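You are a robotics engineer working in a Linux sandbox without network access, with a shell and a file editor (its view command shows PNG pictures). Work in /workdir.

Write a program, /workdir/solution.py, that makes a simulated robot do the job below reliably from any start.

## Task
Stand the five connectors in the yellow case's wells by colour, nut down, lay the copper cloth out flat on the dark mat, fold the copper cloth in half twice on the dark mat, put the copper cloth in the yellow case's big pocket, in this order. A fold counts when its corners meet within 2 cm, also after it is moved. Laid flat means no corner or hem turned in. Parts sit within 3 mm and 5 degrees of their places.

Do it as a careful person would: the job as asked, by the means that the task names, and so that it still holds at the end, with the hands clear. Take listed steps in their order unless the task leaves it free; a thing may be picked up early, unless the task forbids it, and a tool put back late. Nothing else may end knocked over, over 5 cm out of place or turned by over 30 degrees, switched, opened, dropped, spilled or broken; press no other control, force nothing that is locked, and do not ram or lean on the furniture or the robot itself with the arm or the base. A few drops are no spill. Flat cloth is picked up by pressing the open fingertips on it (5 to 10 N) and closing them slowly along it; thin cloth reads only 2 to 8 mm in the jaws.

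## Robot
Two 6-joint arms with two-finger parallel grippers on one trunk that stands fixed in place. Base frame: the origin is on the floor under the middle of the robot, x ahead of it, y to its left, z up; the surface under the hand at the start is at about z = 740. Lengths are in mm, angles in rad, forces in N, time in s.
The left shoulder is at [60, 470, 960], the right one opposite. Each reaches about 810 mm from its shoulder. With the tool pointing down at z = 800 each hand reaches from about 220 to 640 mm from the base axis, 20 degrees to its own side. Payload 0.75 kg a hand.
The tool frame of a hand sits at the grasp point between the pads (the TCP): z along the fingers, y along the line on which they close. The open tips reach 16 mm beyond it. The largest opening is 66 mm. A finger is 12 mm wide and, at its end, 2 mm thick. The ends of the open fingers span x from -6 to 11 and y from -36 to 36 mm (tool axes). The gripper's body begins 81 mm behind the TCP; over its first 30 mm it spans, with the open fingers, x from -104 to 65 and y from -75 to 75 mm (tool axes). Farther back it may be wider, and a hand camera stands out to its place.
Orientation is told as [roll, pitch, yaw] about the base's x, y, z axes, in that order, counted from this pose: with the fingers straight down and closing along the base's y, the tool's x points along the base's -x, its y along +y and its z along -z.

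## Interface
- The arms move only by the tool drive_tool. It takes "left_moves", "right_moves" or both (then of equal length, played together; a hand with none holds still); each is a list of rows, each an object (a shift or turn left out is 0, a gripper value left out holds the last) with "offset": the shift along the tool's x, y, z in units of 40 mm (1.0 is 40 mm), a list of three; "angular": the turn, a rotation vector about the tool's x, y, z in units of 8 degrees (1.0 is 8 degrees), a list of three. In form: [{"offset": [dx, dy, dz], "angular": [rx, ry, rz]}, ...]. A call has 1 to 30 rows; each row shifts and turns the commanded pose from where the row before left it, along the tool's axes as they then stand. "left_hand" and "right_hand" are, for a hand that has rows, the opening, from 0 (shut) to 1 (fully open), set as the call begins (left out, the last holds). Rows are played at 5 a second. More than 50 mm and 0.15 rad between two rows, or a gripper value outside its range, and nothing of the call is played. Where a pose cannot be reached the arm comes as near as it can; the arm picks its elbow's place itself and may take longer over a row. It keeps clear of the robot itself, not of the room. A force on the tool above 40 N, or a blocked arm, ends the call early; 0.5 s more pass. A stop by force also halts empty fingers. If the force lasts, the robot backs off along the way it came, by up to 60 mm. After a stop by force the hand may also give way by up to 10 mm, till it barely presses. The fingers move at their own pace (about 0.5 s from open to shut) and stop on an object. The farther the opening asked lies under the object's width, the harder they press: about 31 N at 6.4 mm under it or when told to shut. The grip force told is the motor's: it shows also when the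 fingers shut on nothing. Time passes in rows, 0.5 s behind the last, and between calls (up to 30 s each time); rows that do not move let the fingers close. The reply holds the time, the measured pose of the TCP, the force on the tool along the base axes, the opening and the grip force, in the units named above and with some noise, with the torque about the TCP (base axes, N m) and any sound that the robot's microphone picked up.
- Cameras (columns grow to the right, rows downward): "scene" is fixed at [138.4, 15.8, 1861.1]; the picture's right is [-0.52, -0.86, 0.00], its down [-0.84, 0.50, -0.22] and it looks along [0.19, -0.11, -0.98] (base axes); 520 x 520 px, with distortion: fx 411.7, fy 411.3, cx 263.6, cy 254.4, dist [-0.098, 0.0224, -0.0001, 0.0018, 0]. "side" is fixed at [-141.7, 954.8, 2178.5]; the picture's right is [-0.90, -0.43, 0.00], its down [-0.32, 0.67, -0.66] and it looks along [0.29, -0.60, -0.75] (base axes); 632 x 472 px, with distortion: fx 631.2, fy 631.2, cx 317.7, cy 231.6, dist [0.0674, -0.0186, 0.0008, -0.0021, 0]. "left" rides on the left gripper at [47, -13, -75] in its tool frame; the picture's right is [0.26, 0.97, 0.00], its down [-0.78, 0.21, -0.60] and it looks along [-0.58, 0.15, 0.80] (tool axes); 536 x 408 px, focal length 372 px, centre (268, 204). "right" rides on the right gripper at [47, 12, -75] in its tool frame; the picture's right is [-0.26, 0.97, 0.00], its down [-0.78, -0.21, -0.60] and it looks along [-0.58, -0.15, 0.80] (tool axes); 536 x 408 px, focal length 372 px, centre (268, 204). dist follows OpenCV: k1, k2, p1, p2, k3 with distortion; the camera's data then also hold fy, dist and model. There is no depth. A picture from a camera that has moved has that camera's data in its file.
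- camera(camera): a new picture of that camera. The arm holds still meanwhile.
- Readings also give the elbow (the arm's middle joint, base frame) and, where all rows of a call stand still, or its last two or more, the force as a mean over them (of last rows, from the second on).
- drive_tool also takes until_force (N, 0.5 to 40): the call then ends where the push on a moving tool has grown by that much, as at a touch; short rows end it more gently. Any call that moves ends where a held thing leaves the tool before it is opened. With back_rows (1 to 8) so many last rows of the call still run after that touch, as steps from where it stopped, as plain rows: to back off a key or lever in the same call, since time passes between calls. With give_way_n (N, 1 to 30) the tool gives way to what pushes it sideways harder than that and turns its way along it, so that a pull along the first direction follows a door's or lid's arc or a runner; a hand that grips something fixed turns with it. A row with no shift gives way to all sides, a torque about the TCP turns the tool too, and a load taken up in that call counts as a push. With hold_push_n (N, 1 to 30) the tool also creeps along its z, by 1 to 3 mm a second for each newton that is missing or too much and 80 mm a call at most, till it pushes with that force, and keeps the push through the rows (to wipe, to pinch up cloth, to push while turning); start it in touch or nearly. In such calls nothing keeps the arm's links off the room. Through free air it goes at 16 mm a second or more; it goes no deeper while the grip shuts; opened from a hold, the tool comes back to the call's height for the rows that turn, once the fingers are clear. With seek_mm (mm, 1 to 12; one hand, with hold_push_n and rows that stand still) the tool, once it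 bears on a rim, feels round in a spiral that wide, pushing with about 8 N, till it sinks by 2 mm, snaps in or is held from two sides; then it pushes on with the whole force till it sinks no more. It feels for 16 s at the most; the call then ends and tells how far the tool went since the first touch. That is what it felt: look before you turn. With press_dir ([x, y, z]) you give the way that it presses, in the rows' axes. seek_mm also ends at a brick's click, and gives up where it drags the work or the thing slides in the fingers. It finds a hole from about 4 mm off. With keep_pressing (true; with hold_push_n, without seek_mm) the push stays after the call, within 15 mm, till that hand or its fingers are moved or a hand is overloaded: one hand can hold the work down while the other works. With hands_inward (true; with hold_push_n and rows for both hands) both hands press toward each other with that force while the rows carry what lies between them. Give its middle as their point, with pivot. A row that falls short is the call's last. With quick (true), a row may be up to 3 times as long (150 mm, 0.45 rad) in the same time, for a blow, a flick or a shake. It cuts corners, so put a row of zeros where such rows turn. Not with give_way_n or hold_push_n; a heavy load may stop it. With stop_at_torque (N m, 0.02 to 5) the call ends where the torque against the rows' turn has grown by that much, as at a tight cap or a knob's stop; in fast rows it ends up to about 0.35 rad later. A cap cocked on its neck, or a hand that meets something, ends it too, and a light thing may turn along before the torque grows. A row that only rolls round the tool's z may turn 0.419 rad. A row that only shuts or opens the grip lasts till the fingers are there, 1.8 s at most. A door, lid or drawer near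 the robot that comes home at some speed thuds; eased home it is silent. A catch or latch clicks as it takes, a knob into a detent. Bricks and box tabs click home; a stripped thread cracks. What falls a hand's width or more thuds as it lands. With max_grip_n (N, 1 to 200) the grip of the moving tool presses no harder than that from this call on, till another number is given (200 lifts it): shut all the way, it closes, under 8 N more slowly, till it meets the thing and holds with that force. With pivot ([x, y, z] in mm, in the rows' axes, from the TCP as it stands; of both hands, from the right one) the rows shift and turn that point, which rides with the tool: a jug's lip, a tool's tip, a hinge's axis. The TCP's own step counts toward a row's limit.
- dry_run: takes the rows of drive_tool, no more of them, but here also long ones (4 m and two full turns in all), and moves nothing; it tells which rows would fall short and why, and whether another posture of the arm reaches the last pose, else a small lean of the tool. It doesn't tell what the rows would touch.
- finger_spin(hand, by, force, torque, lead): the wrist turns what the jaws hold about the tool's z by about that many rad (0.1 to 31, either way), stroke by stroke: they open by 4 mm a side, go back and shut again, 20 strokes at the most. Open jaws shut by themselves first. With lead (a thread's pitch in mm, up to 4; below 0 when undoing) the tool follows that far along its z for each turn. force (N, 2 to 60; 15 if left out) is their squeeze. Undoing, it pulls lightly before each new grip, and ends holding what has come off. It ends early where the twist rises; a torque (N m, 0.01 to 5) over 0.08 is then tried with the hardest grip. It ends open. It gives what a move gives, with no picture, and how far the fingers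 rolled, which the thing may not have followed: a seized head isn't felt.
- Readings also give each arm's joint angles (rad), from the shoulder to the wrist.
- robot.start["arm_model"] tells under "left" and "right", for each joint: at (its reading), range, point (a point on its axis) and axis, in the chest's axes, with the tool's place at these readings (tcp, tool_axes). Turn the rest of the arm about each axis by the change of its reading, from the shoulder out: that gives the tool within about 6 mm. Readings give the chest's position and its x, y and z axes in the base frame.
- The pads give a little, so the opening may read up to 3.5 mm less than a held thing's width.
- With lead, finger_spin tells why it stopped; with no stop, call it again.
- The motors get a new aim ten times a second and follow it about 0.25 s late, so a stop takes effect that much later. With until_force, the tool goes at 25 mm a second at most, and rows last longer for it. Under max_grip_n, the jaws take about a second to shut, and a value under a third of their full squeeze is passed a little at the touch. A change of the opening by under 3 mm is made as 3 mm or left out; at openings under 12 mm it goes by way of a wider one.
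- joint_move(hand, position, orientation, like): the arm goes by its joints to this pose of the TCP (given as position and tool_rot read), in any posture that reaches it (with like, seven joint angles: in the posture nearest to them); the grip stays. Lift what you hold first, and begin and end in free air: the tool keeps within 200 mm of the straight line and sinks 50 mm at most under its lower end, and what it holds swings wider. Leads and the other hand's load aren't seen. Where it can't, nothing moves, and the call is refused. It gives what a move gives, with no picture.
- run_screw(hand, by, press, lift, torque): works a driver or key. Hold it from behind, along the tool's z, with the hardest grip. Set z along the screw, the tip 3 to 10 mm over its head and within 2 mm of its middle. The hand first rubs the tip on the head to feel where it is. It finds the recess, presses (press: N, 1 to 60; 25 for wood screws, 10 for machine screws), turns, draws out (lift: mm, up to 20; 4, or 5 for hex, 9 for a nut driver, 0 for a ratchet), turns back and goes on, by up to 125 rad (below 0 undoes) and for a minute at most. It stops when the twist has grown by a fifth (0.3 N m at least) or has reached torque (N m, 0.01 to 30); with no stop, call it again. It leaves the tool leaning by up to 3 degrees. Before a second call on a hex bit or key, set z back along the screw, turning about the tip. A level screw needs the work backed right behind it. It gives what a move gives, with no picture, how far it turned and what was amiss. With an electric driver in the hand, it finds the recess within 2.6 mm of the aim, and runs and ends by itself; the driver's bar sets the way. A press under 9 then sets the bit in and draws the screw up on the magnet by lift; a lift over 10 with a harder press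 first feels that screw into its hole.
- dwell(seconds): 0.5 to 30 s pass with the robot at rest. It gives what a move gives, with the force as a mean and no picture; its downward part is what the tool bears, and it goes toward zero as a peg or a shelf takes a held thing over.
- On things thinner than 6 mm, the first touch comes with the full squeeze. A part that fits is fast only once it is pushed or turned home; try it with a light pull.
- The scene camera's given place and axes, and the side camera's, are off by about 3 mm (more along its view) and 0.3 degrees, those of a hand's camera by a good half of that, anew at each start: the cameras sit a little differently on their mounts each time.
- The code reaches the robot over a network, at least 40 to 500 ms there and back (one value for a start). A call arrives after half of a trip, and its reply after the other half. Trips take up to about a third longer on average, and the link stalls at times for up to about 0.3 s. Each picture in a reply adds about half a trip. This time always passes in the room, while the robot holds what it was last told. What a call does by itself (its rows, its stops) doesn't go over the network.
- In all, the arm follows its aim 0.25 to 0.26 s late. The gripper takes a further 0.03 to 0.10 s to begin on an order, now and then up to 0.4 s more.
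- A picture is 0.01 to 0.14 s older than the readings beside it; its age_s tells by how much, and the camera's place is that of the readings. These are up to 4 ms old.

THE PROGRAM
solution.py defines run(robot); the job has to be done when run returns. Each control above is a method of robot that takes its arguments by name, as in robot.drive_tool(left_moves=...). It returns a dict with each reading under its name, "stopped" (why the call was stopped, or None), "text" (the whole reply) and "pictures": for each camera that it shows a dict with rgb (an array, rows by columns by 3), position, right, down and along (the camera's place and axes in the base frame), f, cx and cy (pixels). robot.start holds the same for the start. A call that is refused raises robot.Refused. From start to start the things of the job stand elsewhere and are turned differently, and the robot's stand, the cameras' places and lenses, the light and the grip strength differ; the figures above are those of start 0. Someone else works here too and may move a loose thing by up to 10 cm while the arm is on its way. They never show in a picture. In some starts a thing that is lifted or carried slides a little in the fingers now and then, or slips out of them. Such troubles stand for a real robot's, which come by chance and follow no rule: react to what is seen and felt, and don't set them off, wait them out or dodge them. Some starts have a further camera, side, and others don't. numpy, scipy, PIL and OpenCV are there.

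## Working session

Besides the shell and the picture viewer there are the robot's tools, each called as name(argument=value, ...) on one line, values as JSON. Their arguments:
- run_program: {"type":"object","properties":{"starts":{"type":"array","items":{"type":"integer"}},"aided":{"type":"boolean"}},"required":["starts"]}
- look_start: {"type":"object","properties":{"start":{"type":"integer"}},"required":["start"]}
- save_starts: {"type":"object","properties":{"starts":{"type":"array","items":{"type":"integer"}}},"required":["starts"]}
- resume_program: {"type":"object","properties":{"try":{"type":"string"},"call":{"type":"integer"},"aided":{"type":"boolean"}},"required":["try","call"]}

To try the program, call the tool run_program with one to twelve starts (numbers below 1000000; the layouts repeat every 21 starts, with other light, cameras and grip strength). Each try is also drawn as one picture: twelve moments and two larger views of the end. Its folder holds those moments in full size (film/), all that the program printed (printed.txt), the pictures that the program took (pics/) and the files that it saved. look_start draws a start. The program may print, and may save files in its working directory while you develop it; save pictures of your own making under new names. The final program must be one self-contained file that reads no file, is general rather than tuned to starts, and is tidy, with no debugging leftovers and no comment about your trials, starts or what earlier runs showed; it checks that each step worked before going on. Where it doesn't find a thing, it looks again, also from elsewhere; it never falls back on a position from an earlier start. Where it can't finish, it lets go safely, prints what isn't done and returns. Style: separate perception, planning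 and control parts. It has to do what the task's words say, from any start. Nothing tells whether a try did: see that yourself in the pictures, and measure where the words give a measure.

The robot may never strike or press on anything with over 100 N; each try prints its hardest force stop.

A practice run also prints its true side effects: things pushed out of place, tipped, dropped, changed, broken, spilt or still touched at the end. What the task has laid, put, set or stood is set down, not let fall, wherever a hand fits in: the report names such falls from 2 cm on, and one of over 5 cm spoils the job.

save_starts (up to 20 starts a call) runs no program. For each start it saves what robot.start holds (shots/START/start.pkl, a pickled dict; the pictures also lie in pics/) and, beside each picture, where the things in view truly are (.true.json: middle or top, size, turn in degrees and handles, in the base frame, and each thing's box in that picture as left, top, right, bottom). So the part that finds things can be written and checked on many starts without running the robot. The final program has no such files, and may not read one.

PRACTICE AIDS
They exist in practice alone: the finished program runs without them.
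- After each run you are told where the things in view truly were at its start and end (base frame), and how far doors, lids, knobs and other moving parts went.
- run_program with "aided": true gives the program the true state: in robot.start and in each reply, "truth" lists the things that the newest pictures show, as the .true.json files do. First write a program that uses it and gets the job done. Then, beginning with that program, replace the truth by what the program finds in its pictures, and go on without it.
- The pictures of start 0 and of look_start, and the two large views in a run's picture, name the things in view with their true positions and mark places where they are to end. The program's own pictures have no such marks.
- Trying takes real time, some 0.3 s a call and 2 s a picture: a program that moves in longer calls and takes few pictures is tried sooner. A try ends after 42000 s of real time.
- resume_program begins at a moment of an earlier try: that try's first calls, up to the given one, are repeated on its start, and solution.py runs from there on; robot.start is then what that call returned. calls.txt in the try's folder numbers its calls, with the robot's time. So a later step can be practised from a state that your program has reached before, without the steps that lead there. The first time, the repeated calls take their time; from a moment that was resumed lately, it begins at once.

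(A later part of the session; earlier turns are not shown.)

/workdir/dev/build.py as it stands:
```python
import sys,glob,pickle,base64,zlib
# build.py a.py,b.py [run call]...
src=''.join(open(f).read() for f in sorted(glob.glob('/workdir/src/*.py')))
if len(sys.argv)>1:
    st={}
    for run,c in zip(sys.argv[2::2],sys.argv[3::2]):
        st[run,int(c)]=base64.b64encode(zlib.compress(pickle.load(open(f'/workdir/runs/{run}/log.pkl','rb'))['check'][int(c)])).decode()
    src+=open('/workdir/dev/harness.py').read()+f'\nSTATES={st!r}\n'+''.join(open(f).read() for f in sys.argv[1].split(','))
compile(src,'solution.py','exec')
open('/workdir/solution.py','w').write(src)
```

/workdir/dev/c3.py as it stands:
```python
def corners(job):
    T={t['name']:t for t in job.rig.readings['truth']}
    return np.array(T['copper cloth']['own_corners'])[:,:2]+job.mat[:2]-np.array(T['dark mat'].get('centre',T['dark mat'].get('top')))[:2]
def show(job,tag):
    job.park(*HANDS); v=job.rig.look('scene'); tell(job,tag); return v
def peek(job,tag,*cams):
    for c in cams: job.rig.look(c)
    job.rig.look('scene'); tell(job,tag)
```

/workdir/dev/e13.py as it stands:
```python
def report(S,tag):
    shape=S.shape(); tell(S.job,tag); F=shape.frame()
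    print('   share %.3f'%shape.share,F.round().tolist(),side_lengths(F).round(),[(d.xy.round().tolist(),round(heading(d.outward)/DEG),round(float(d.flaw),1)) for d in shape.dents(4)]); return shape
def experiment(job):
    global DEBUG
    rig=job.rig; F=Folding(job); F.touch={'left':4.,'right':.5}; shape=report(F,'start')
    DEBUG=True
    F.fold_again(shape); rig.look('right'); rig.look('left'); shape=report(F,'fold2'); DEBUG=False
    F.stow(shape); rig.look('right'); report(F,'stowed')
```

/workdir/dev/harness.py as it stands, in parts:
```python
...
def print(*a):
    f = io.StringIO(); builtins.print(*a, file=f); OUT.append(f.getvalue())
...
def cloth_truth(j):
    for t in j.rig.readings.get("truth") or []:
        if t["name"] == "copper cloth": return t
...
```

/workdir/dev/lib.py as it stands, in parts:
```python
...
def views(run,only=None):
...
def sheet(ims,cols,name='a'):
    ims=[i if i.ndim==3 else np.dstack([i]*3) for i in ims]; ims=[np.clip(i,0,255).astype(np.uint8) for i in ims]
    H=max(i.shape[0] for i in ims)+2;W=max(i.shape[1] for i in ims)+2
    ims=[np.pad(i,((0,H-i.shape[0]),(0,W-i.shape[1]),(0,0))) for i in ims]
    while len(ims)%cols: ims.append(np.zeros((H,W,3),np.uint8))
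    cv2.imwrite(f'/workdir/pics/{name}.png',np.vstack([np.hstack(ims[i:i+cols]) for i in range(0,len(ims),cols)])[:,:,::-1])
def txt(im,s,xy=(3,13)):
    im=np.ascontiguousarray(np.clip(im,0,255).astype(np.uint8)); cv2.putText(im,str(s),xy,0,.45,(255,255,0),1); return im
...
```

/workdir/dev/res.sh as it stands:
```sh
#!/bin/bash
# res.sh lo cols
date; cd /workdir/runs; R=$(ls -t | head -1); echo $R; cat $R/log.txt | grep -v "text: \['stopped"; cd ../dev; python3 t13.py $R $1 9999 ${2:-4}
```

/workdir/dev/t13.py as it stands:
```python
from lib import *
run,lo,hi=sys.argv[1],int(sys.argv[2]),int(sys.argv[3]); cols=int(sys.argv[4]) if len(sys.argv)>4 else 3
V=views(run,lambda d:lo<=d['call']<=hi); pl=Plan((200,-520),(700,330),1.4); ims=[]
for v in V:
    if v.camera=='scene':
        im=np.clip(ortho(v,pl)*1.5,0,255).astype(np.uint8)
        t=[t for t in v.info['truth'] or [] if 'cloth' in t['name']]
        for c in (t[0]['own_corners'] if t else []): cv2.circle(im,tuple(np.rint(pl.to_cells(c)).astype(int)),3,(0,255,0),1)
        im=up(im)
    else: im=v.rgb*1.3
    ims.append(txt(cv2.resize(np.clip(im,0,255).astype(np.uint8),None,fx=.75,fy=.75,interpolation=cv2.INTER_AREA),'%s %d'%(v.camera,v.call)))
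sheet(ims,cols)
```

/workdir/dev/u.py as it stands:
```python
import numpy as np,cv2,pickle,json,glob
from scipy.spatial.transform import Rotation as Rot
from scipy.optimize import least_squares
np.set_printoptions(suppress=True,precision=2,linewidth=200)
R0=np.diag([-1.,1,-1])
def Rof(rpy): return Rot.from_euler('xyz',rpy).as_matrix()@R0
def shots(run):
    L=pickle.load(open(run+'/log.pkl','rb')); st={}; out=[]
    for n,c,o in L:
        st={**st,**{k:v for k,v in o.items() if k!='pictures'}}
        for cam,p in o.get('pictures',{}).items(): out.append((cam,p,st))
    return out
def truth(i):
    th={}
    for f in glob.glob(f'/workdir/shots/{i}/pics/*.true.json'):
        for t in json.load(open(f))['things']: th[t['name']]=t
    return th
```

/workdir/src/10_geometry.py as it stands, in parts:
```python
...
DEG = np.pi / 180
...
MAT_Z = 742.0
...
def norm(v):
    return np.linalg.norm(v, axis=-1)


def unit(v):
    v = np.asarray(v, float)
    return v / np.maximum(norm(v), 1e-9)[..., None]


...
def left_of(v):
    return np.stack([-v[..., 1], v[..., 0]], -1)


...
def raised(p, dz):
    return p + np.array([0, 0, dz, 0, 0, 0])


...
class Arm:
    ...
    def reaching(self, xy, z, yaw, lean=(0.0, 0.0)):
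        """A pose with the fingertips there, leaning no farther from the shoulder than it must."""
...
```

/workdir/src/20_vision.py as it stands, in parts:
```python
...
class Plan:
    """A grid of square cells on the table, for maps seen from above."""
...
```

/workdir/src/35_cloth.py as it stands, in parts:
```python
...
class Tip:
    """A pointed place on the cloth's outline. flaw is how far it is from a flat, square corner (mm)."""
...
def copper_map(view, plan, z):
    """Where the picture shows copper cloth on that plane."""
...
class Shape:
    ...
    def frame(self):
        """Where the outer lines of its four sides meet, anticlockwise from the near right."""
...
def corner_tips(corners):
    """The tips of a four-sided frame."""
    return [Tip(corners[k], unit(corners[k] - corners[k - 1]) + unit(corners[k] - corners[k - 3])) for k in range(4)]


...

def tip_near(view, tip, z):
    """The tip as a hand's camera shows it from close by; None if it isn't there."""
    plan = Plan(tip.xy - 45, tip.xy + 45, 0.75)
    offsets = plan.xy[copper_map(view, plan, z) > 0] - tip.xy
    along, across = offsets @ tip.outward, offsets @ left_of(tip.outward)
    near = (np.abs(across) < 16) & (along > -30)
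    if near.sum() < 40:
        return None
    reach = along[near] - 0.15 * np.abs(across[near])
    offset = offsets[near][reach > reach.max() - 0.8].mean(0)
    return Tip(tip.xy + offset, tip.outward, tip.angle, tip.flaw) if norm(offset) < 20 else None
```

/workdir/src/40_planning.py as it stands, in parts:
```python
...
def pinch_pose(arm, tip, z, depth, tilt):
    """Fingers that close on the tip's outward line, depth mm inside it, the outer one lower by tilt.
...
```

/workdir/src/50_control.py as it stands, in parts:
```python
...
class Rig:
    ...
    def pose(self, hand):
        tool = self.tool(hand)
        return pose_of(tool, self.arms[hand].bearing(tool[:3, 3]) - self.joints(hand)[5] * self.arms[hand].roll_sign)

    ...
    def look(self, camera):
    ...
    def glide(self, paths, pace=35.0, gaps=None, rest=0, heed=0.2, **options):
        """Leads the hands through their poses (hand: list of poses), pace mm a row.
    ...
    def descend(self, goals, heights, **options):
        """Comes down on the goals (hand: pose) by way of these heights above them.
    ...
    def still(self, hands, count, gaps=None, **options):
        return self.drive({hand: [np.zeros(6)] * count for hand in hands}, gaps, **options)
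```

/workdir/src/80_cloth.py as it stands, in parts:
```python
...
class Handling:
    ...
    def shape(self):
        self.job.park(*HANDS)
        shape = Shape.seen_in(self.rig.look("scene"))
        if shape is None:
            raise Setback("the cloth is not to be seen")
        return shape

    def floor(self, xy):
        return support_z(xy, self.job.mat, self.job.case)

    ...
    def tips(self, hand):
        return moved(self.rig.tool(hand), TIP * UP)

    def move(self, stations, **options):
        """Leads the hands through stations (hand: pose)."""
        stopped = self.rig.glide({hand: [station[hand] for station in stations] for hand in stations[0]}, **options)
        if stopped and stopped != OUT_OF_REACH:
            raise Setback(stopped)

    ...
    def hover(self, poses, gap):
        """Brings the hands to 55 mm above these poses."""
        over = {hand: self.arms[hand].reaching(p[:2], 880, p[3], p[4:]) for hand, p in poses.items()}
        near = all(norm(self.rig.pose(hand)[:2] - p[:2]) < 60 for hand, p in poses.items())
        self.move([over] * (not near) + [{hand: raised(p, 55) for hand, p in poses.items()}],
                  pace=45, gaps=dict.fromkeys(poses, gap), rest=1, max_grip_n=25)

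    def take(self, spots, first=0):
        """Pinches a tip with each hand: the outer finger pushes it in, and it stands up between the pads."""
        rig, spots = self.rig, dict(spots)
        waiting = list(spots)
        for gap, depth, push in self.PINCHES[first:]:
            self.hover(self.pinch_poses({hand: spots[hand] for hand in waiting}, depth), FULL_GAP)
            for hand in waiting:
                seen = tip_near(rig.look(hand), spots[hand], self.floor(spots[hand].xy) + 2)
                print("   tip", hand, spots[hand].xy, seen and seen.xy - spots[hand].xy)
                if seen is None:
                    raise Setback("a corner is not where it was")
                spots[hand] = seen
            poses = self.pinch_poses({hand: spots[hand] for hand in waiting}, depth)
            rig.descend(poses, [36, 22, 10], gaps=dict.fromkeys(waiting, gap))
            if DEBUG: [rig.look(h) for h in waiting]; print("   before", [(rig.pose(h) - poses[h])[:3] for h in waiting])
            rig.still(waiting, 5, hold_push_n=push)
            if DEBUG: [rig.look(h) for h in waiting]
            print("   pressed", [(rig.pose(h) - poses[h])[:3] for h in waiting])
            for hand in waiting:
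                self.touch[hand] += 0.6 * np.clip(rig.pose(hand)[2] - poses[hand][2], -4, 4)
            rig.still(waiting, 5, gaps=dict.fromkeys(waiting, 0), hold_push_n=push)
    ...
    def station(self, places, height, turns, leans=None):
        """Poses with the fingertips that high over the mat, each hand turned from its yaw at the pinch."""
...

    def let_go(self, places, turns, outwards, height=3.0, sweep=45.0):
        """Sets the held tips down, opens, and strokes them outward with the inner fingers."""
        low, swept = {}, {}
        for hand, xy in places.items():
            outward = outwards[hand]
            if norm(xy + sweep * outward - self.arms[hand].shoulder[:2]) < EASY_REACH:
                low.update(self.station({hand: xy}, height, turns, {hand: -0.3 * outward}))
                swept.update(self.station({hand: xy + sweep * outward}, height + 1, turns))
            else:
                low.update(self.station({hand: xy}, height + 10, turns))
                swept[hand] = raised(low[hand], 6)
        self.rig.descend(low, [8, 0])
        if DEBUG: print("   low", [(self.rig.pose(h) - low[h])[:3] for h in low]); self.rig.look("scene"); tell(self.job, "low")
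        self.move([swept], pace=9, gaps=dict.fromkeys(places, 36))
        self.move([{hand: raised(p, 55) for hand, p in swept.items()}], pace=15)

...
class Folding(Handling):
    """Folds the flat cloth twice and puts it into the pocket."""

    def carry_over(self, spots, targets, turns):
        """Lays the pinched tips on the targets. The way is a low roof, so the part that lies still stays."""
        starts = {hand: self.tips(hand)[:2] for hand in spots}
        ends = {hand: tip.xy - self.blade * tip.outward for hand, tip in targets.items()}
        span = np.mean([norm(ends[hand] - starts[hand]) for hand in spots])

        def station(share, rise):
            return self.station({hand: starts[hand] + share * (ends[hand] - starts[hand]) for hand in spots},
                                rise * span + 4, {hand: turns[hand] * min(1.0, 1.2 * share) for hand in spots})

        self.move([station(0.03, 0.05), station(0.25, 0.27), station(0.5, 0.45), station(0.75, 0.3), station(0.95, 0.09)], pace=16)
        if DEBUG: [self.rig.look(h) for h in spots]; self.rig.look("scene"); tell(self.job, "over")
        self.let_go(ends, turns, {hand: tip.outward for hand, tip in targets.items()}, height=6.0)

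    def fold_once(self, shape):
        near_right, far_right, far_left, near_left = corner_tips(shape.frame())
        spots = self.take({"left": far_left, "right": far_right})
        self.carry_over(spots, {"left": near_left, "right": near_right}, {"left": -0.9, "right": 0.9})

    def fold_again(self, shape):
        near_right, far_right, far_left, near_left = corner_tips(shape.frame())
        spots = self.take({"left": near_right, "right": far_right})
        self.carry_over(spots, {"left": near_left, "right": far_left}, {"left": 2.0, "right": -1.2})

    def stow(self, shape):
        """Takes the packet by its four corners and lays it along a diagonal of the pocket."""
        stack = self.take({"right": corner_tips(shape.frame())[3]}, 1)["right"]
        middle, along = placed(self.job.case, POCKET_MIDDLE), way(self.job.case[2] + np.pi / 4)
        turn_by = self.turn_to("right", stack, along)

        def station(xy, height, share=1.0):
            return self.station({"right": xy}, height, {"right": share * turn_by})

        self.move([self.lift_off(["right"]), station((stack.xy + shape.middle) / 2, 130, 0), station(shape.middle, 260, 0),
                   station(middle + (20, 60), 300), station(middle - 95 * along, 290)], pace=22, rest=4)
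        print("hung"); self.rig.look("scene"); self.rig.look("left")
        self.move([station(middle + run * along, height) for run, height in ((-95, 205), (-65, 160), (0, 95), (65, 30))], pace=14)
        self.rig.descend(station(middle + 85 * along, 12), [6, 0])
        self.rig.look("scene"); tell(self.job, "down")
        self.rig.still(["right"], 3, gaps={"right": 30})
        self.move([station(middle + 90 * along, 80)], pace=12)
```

View /workdir/pics/a.png

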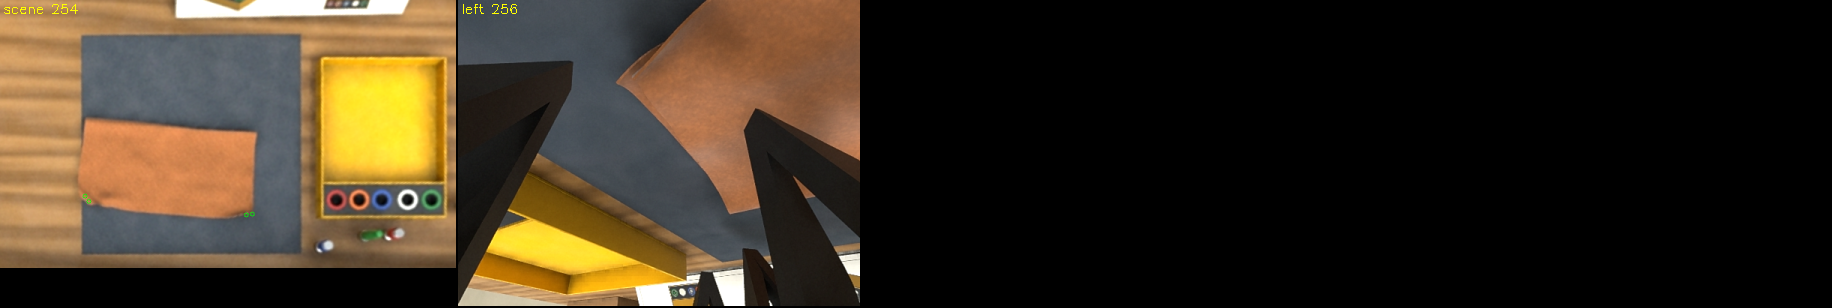

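```bash
cd /workdir; python3 - <<'E'
s=open('src/35_cloth.py').read()
a=s.index('def tip_near(')
s=s[:a]+'''def tip_near(view, tip, z, slack):
    """The tip as a hand's camera shows it from close by; None if it isn't within slack."""
    plan = Plan(tip.xy - 25 - slack, tip.xy + 25 + slack, 0.75)
    offsets = plan.xy[copper_map(view, plan, z) > 0] - tip.xy
    along, across = offsets @ tip.outward, offsets @ left_of(tip.outward)
    near = (np.abs(across) < 16) & (along > -10 - slack)
    if near.sum() < 40:
        return None
    reach = along[near] - 0.15 * np.abs(across[near])
    offset = offsets[near][reach > reach.max() - 0.8].mean(0)
    return Tip(tip.xy + offset, tip.outward, tip.angle, tip.flaw) if norm(offset) < slack else None
'''
open('src/35_cloth.py','w').write(s)
s=open('src/80_cloth.py').read()
s=s.replace("def take(self, spots, first=0):","def take(self, spots, first=0, as_given=False):")
s=s.replace("self.floor(spots[hand].xy) + 2)","self.floor(spots[hand].xy) + 2, 45 if as_given else 22)")
s=s.replace("                spots[hand] = seen\n","                if not as_given:\n                    spots[hand] = seen\n")
s=s.replace('''self.take({"left": far_left, "right": far_right})''','''self.take({"left": far_left, "right": far_right}, as_given=True)''')
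s=s.replace('''self.take({"left": near_right, "right": far_right})''','''self.take({"left": near_right, "right": far_right}, 1, as_given=True)''')
s=s.replace('''corner_tips(shape.frame())[3]}, 1)''','''corner_tips(shape.frame())[3]}, 2, as_given=True)''')
open('src/80_cloth.py','w').write(s)
E
cd dev; python3 build.py c3.py,e13.py 030_start10 253
```

```text
(no output)
```

resume_program(try="030_start10", call=253, aided=true)

```text
start 10: the program ran to its end; ended at 532 s after 20 calls; force stops 0; side effects: shield cloth is still touched; picture: runs/032_start10/film.png
truly, at the start (base frame, mm): red attenuator middle [260.0, -393.0, 768.0], turned -94.0 degrees; orange attenuator middle [312.0, -530.0, 768.0], turned 177.0 degrees; blue attenuator middle [239.0, -267.0, 768.0], turned -89.0 degrees; white finned load middle [295.0, -594.0, 769.0], turned 68.0 degrees; green stub aerial middle [258.0, -348.0, 780.0], turned -85.0 degrees; copper cloth middle [457.0, 287.0, 759.0], its own corners [[514.0, 366.0, 754.0], [463.0, 298.0, 741.0], [391.0, 175.0, 743.0], [511.0, 325.0, 747.0]], 21% lying open; dark mat top [430.0, -30.0, 742.0], turned -90.0 degrees; yellow case's big pocket top [465.0, -375.0, 744.0], turned -90.0 degrees; yellow case middle [435.0, -375.0, 757.0], turned -90.0 degrees
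truly, at the end (base frame, mm): red attenuator middle [260.0, -393.0, 768.0], turned -94.0 degrees; orange attenuator middle [312.0, -530.0, 768.0], turned 177.0 degrees; blue attenuator middle [239.0, -267.0, 768.0], turned -89.0 degrees; white finned load middle [295.0, -594.0, 769.0], turned 68.0 degrees; green stub aerial middle [258.0, -348.0, 780.0], turned -85.0 degrees; copper cloth middle [383.0, 104.0, 751.0], its own corners [[333.0, 172.0, 743.0], [315.0, 131.0, 764.0], [306.0, 124.0, 778.0], [317.0, 151.0, 743.0]], 24% lying open; dark mat top [430.0, -30.0, 742.0], turned -90.0 degrees; yellow case's big pocket top [465.0, -375.0, 744.0], turned -90.0 degrees
EXCEPTION
```

```bash
cd /workdir/dev; ./res.sh 0 4
```

```text
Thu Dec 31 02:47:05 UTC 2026
032_start10
resumed ('030_start10', 253) 506.8 506.9
[254] start t=507 gaps 36.3 36.1 ([[334, 172, 743], [301, -141, 753], [299, -129, 761], [324, 164, 743]], 0.5, 761.0)
   share 0.516 [[286.0, -140.0], [451.0, -147.0], [481.0, 172.0], [315.0, 187.0]] [165. 321. 167. 329.] [([303.0, -134.0], -159, 17.5), ([327.0, 176.0], 137, 16.2), ([478.0, 170.0], 36, 4.1)]
   tip left [ 286.44 -140.15] [19.75 -2.25]
   tip right [ 451.37 -146.94] [0.93 4.04]
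   before [array([-0.94,  0.83,  8.35]), array([-1.12, -1.93,  8.82])]
   pressed [array([ 1.09, -4.46,  2.43]), array([-0.46,  0.29,  0.09])]
   pinch [('left', array([12.65, -4.02,  2.74]), 'yaw -49 lean 17', 2.3), ('right', array([-9.45, 11.61,  0.65]), 'yaw 41 lean 2', 2.9)]
[272] over t=529 gaps 2.7 2.7 ([[333, 172, 743], [320, 123, 766], [311, 112, 779], [317, 151, 743]], 0.26, 785.0)
  [273] stopped: stopped in row 10 (left hand): the arm was blocked (hand on the other arm); the commanded pose is now the measured one
  [273] text: ['stops so far: 1', 'stopped in row 10 (left hand): the arm was blocked (hand on the other arm); the commanded pose is now the measured one']
ment
    F.fold_again(shape); rig.look('right'); rig.look('left'); shape=report(F,'fold2'); DEBUG=False
  File "solution.py", line 1702, in fold_again
    self.carry_over(spots, {"left": near_left, "right": far_left}, {"left": 2.0, "right": -1.2})
  File "solution.py", line 1692, in carry_over
    self.let_go(ends, turns, {hand: tip.outward for hand, tip in targets.items()}, height=6.0)
  File "solution.py", line 1535, in let_go
    self.rig.descend(low, [8, 0])
  File "solution.py", line 1156, in descend
    raise Setback("the way down is blocked")
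<run_path>.Setback: the way down is blocked
```

View /workdir/pics/a.png

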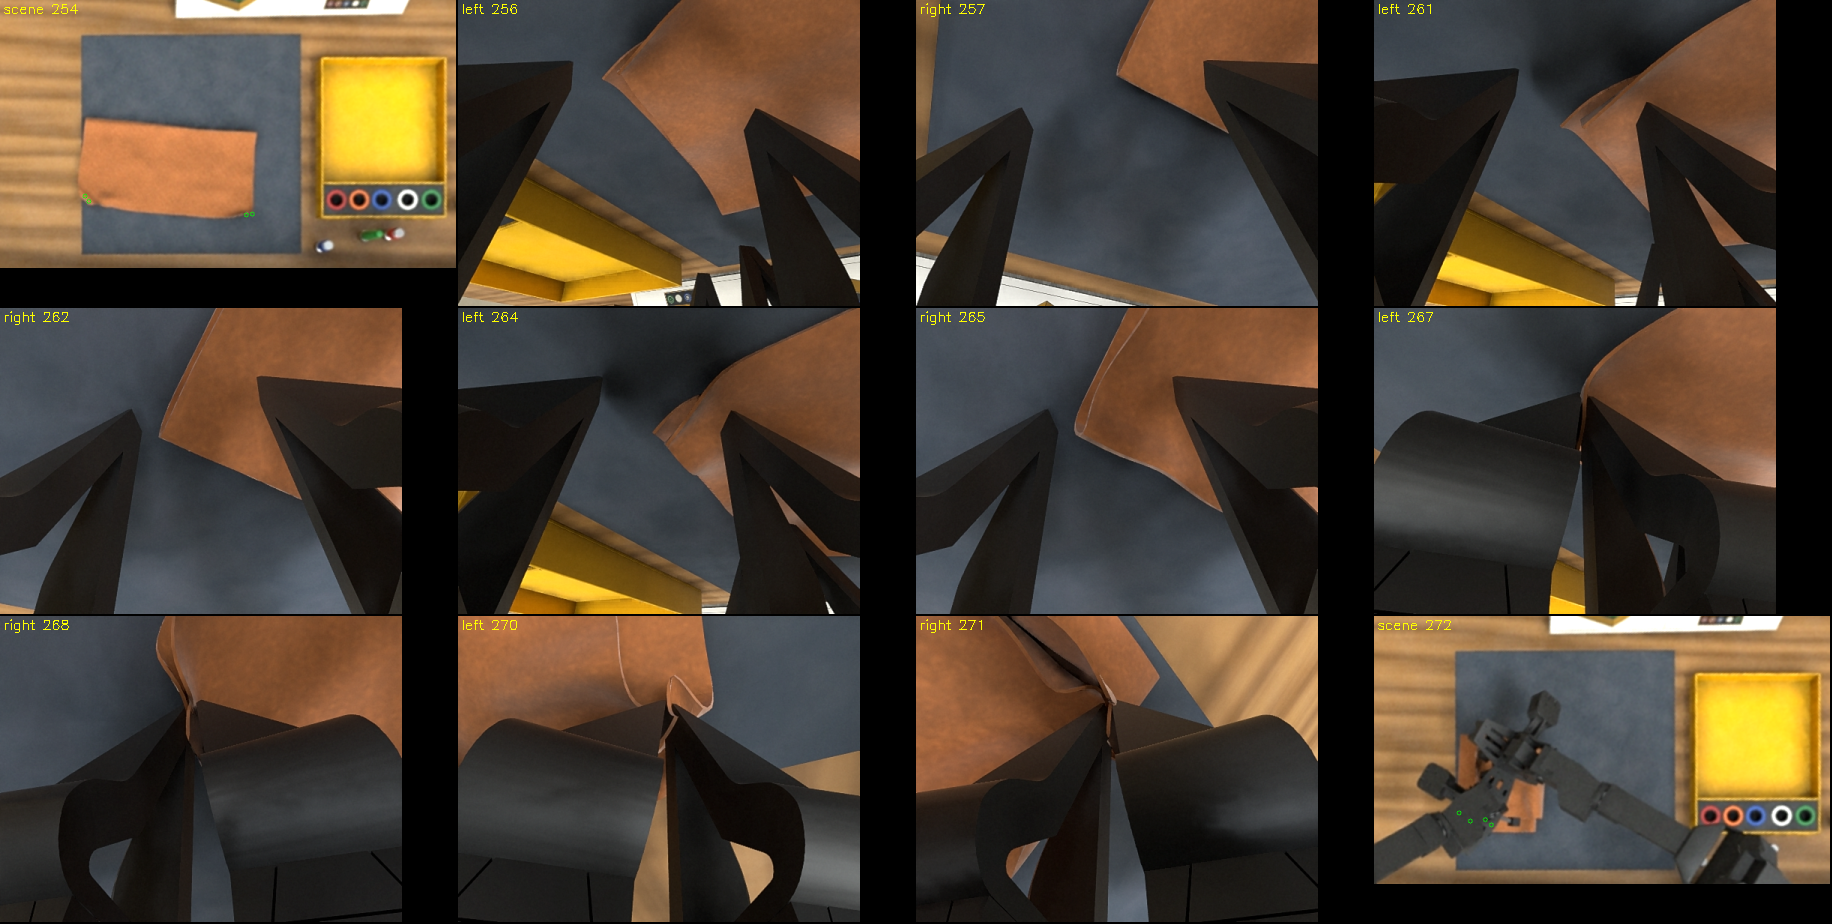

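```bash
cd /workdir; python3 - <<'E'
s=open('src/80_cloth.py').read()
s=s.replace("def let_go(self, places, turns, outwards, height=3.0, sweep=45.0):","def let_go(self, places, turns, outwards, height=3.0, leans=None, sweep=45.0):")
s=s.replace("height, turns, {hand: -0.3 * outward}))","height, turns, leans or {hand: -0.3 * outward}))")
s=s.replace("sweep * outward}, height + 1, turns))","sweep * outward}, height + 1, turns, leans))")
s=s.replace("def carry_over(self, spots, targets, turns):","def carry_over(self, spots, targets, turns, leans=None):")
s=s.replace("min(1.0, 1.2 * share) for hand in spots})","min(1.0, 1.2 * share) for hand in spots}, leans)")
s=s.replace("targets.items()}, height=6.0)","targets.items()}, 6.0, leans)")
s=s.replace('''{"left": 2.0, "right": -1.2})''','''{"left": 1.6, "right": -1.2},
                        {"left": (0.1, -0.6), "right": (0.0, 0.2)})''')
s=s.replace('''"right": far_right}, 1, as_given=True)''','''"right": far_right}, as_given=True)''')
open('src/80_cloth.py','w').write(s)
E
cd dev; python3 build.py c3.py,e13.py 030_start10 253
```

```text
(no output)
```

resume_program(try="030_start10", call=253, aided=true)

```text
start 10: the program ran to its end; ended at 582 s after 48 calls; force stops 0; side effects: none; picture: runs/033_start10/film.png
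truly, at the start (base frame, mm): red attenuator middle [260.0, -393.0, 768.0], turned -94.0 degrees; orange attenuator middle [312.0, -530.0, 768.0], turned 177.0 degrees; blue attenuator middle [239.0, -267.0, 768.0], turned -89.0 degrees; white finned load middle [295.0, -594.0, 769.0], turned 68.0 degrees; green stub aerial middle [258.0, -348.0, 780.0], turned -85.0 degrees; copper cloth middle [457.0, 287.0, 759.0], its own corners [[514.0, 366.0, 754.0], [463.0, 298.0, 741.0], [391.0, 175.0, 743.0], [511.0, 325.0, 747.0]], 21% lying open; dark mat top [430.0, -30.0, 742.0], turned -90.0 degrees; yellow case's big pocket top [465.0, -375.0, 744.0], turned -90.0 degrees; yellow case middle [435.0, -375.0, 757.0], turned -90.0 degrees
truly, at the end (base frame, mm): red attenuator middle [260.0, -393.0, 768.0], turned -94.0 degrees; orange attenuator middle [312.0, -530.0, 768.0], turned 177.0 degrees; blue attenuator middle [239.0, -267.0, 768.0], turned -89.0 degrees; white finned load middle [295.0, -594.0, 769.0], turned 68.0 degrees; green stub aerial middle [258.0, -348.0, 780.0], turned -85.0 degrees; copper cloth middle [438.0, -379.0, 761.0], its own corners [[475.0, -468.0, 745.0], [363.0, -419.0, 762.0], [556.0, -313.0, 776.0], [509.0, -293.0, 745.0]], 26% lying open; dark mat top [430.0, -30.0, 742.0], turned -90.0 degrees; yellow case's big pocket top [465.0, -375.0, 744.0], turned -90.0 degrees
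```

```bash
cd /workdir/dev; ./res.sh 263 4
```

```text
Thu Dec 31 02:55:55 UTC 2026
033_start10
resumed ('030_start10', 253) 506.8 506.9
[254] start t=507 gaps 36.3 36.1 ([[334, 172, 743], [301, -141, 753], [299, -129, 761], [324, 164, 743]], 0.5, 761.0)
   share 0.516 [[286.0, -140.0], [451.0, -147.0], [481.0, 172.0], [315.0, 187.0]] [165. 321. 167. 329.] [([303.0, -134.0], -159, 17.5), ([327.0, 176.0], 137, 16.2), ([478.0, 170.0], 36, 4.1)]
   tip left [ 286.44 -140.15] [20.15 -1.3 ]
   tip right [ 451.37 -146.94] [0.69 4.62]
   before [array([ 1.97, -1.96, 13.62]), array([-3.54, -2.86,  7.04])]
   pressed [array([ 3.5 , -6.29,  3.13]), array([-1.79, -1.21,  0.5 ])]
   pinch [('left', array([13.58, -7.36,  3.35]), 'yaw -49 lean 19', 1.7), ('right', array([-6.94,  7.07,  0.87]), 'yaw 41 lean 2', 2.3)]
[272] over t=529 gaps 1.7 2.1 ([[334, 172, 743], [445, 10, 778], [330, 138, 775], [319, 154, 743]], 0.25, 789.0)
   low [array([-1.14, -0.13,  1.5 ]), array([-2.61,  1.74, -0.18])]
[275] low t=533 gaps 1.7 2.1 ([[334, 172, 742], [444, 38, 781], [331, 158, 756], [318, 154, 742]], 0.23, 781.0)
[281] fold2 t=542 gaps 35.7 35.9 ([[334, 172, 743], [445, 31, 776], [322, 148, 762], [319, 154, 743]], 0.25, 776.0)
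   share 0.247 [[304.0, 37.0], [474.0, 29.0], [497.0, 177.0], [304.0, 181.0]] [170. 150. 192. 144.] [([477.0, 169.0], 22, 21.2), ([317.0, 175.0], 157, 13.4), ([310.0, 45.0], -125, 10.1), ([469.0, 38.0], -63, 9.8)]
   tip right [304.4  180.77] [16.85  2.9 ]
   pressed [array([ 7.48, 11.53,  8.25])]
  [288] text: ['right hand out of reach, approached as far as the arm can: row 2 (row 2: joint 2 at its end (1 is at the shoulder); short by 0.0 mm and 0.0 rad)']
   pinch [('right', array([16.84, 10.81,  8.35]), 'yaw 44 lean 33', 3.0)]
hung
[296] down t=575 gaps 35.7 3.0 ([[475, -468, 745], [363, -419, 762], [531, -321, 775], [511, -295, 758]], 0.24, 809.0)
[301] stowed t=582 gaps 35.7 30.0 ([[475, -468, 745], [363, -419, 762], [556, -313, 776], [509, -293, 745]], 0.26, 809.0)
   share 0.232 [[317.0, -438.0], [446.0, -496.0], [559.0, -288.0], [432.0, -269.0]] [141. 237. 129. 205.] [([366.0, -437.0], -179, 48.9), ([553.0, -308.0], 73, 20.9), ([437.0, -476.0], -93, 18.2), ([400.0, -339.0], 126, 15.4), ([497.0, -382.0], -29, 9.6), ([432.0, -278.0], 92, 8.6)]
```

View /workdir/pics/a.png

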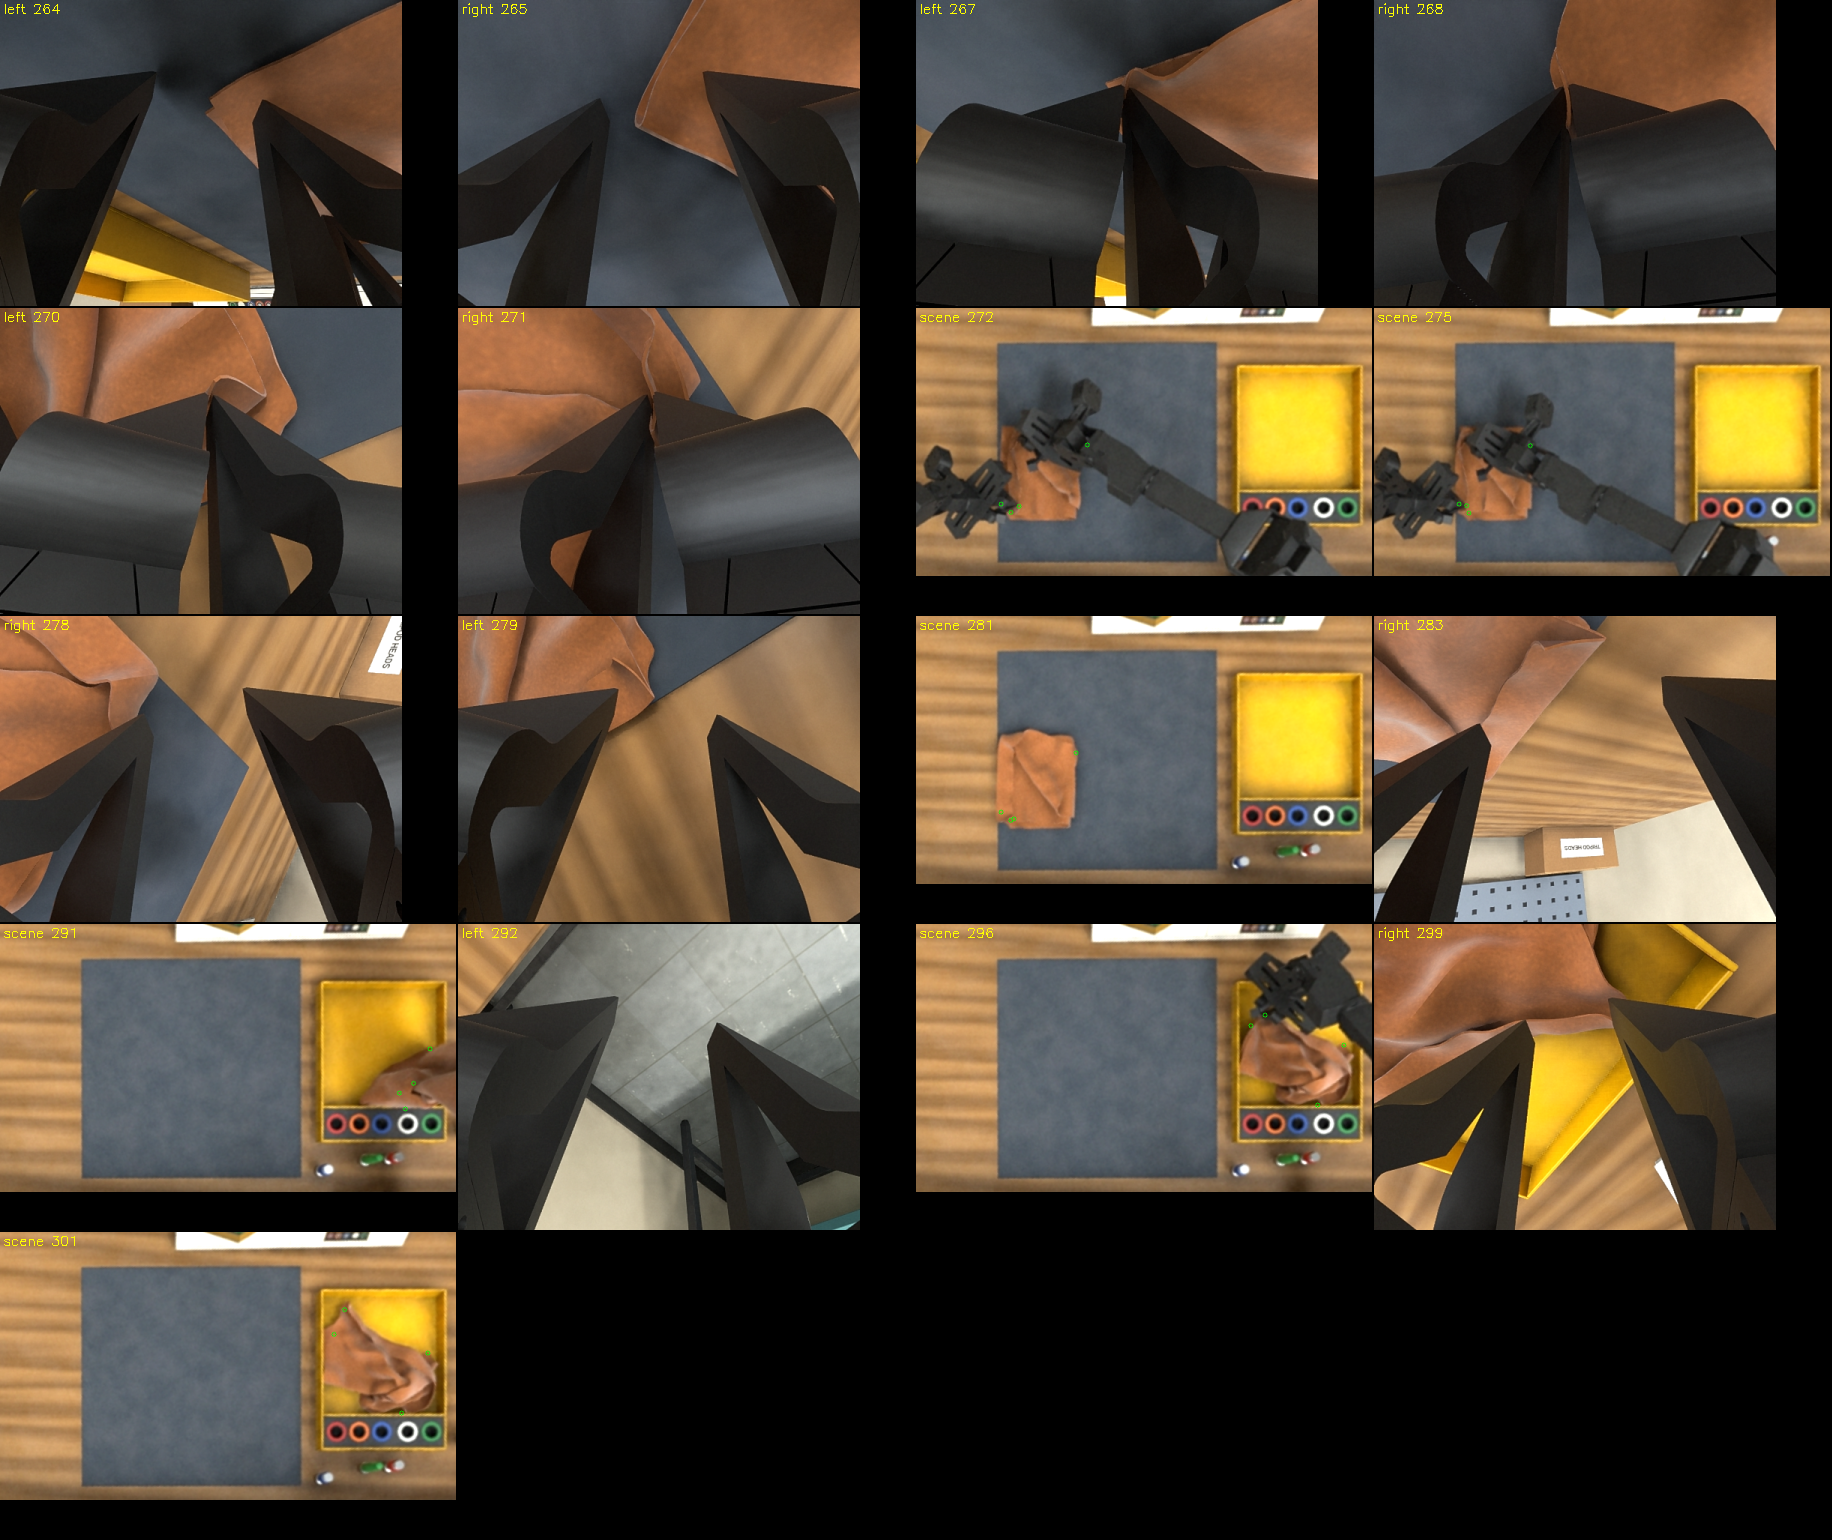

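```bash
cd /workdir; cat > dev/e14.py <<'E'
def C(job):
    job.rig.look('scene'); return np.array(cloth_truth(job)['own_corners'])
def experiment(job):
    rig=job.rig; F=Folding(job); F.touch={'left':4.,'right':.5}; h='right'; arm=rig.arms[h]
    c=C(job); off=np.r_[job.mat[:2]-(430,-30),0]; print('off',off,c[1:3].tolist())
    out=unit([-1,-1]); yaw=F.across(h,c[2],out)
    # press on the standing corner
    for k,(back,secs) in enumerate([(3,3),(8,15)]):
        p=arm.reaching((c[2]+off)[:2]-back*out,MAT_Z+2,yaw)
        F.hover({h:p},0); rig.descend({h:p},[30,20,10]); rig.still([h],secs,hold_push_n=3); rig.look(h); print('pressed',C(job)[1:3].tolist(),F.tips(h))
        rig.glide({h:[raised(p,55)]},pace=15,gaps={h:66}); rig.look(h); c=C(job); print('after press',c[1:3].tolist())
    for gap,depth,push,tilt in [(38,11,8,5),(46,15,10,5),(56,20,10,5),(46,15,10,9)]:
        shape=F.shape(); tip=corner_tips(shape.frame())[0]
        p=pinch_pose(arm,tip,MAT_Z+F.touch[h],depth,tilt*DEG); p[2]+=gap/2*np.sin(tilt*DEG)
        F.hover({h:p},gap); rig.descend({h:p},[36,22,10]); rig.still([h],5,hold_push_n=push); a=(rig.pose(h)-p)
        rig.still([h],5,gaps={h:0},hold_push_n=push); b=rig.pose(h)-p; F.yaws[h]=p[3]; rig.look(h)
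        xy=F.tips(h)[:2]; c=C(job)
        print('TRIAL',gap,depth,push,tilt,'tip',tip.xy,'pressed',a[:3],a[4:]/DEG,'closed',b[:3],'gap',rig.gap(h),'rel',(c[1:3]+off-F.tips(h)).round().tolist())
        F.move([F.station({h:xy-15*tip.outward},60,{h:0})],pace=12,rest=2); rig.look(h); c=C(job); print('   lifted rel',(c[1:3]+off-F.tips(h)).round().tolist(),rig.gap(h))
        F.move([F.station({h:xy},20,{h:0})],pace=12)
        F.let_go({h:xy},{h:0},{h:tip.outward},4.0); rig.still([h],2,gaps={h:66}); rig.look(h); print('   laid',C(job)[1:3].tolist())
E
cd dev; python3 build.py c3.py,e14.py 030_start10 253
```

```text
(no output)
```

resume_program(try="030_start10", call=253, aided=true)

```text
start 10: the program ran to its end; ended at 668 s after 105 calls; force stops 0; side effects: none; picture: runs/034_start10/film.png
truly, at the start (base frame, mm): red attenuator middle [260.0, -393.0, 768.0], turned -94.0 degrees; orange attenuator middle [312.0, -530.0, 768.0], turned 177.0 degrees; blue attenuator middle [239.0, -267.0, 768.0], turned -89.0 degrees; white finned load middle [295.0, -594.0, 769.0], turned 68.0 degrees; green stub aerial middle [258.0, -348.0, 780.0], turned -85.0 degrees; copper cloth middle [457.0, 287.0, 759.0], its own corners [[514.0, 366.0, 754.0], [463.0, 298.0, 741.0], [391.0, 175.0, 743.0], [511.0, 325.0, 747.0]], 21% lying open; dark mat top [430.0, -30.0, 742.0], turned -90.0 degrees; yellow case's big pocket top [465.0, -375.0, 744.0], turned -90.0 degrees; yellow case middle [435.0, -375.0, 757.0], turned -90.0 degrees
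truly, at the end (base frame, mm): red attenuator middle [260.0, -393.0, 768.0], turned -94.0 degrees; orange attenuator middle [312.0, -530.0, 768.0], turned 177.0 degrees; blue attenuator middle [239.0, -267.0, 768.0], turned -89.0 degrees; white finned load middle [295.0, -594.0, 769.0], turned 68.0 degrees; green stub aerial middle [258.0, -348.0, 780.0], turned -85.0 degrees; copper cloth middle [368.0, 2.0, 747.0], its own corners [[335.0, 173.0, 743.0], [298.0, -143.0, 746.0], [266.0, -161.0, 754.0], [302.0, 130.0, 743.0]], 52% lying open; dark mat top [430.0, -30.0, 742.0], turned -90.0 degrees; yellow case's big pocket top [465.0, -375.0, 744.0], turned -90.0 degrees; yellow case middle [435.0, -375.0, 757.0], turned -90.0 degrees
```

```bash
cd /workdir/dev; cat > t19.py <<'E'
from lib import *
run=sys.argv[1] if sys.argv[1]!='-' else sorted(os.listdir('/workdir/runs'))[-1]
cams=sys.argv[2].split(','); cols=int(sys.argv[3]); lo=int(sys.argv[4]) if len(sys.argv)>4 else 0; hi=int(sys.argv[5]) if len(sys.argv)>5 else 9999
V=views(run,lambda d:d['camera'] in cams and lo<=d['call']<=hi)
sheet([txt(np.clip(v.rgb[:300,90:450]*1.4,0,255),'%s %d'%(v.camera,v.call)) for v in V],cols)
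E
cat ../runs/$(ls -t ../runs | head -1)/log.txt; python3 t19.py - right 4
```

```text
resumed ('030_start10', 253) 506.8 506.9
off [1.19 3.3  0.  ] [[301.0, -141.0, 753.0], [299.0, -129.0, 761.0]]
pressed [[300.0, -142.0, 751.0], [291.0, -131.0, 751.0]] [ 301.96 -124.91  749.42]
after press [[301.0, -142.0, 752.0], [295.0, -130.0, 759.0]]
pressed [[298.0, -143.0, 743.0], [290.0, -131.0, 743.0]] [ 303.01 -118.86  743.78]
after press [[302.0, -141.0, 754.0], [294.0, -132.0, 756.0]]
TRIAL 38 11 8 5 tip [ 286.5  -139.25] pressed [-0.68  0.59 -0.88] [0.24 0.27] closed [-1.28  0.77 -0.97] gap 0.0 rel [[6.0, -8.0, -1.0], [-7.0, 2.0, -0.0]]
   lifted rel [[-1.0, -14.0, -46.0], [-18.0, -9.0, -39.0]] 0.0
   laid [[298.0, -143.0, 744.0], [265.0, -156.0, 749.0]]
TRIAL 46 15 10 5 tip [ 260.81 -153.88] pressed [-0.9  -1.46 -1.02] [-0.22 -0.42] closed [-3.14 -2.46 -1.7 ] gap 0.0 rel [[30.0, 7.0, 4.0], [1.0, -2.0, -1.0]]
   lifted rel [[23.0, 0.0, -49.0], [-7.0, -11.0, -45.0]] 0.0
   laid [[299.0, -143.0, 746.0], [269.0, -154.0, 750.0]]
TRIAL 56 20 10 5 tip [ 261.61 -154.77] pressed [ 0.11  0.49 -1.08] [-0.14  0.23] closed [-2.16  0.16 -1.96] gap 1.7 rel [[25.0, 1.0, 0.0], [2.0, -2.0, 2.0]]
   lifted rel [[26.0, 1.0, -35.0], [2.0, -1.0, 2.0]] 1.7
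   laid [[299.0, -143.0, 749.0], [267.0, -155.0, 755.0]]
TRIAL 46 15 10 9 tip [ 264.29 -159.56] pressed [-1.07 -0.43 -1.02] [-0.44 -0.31] closed [-0.84  0.58 -3.31] gap 1.7 rel [[25.0, 9.0, 0.0], [0.0, -0.0, 8.0]]
   lifted rel [[25.0, 5.0, -37.0], [1.0, 0.0, 8.0]] 1.7
   laid [[298.0, -143.0, 746.0], [266.0, -161.0, 754.0]]
```

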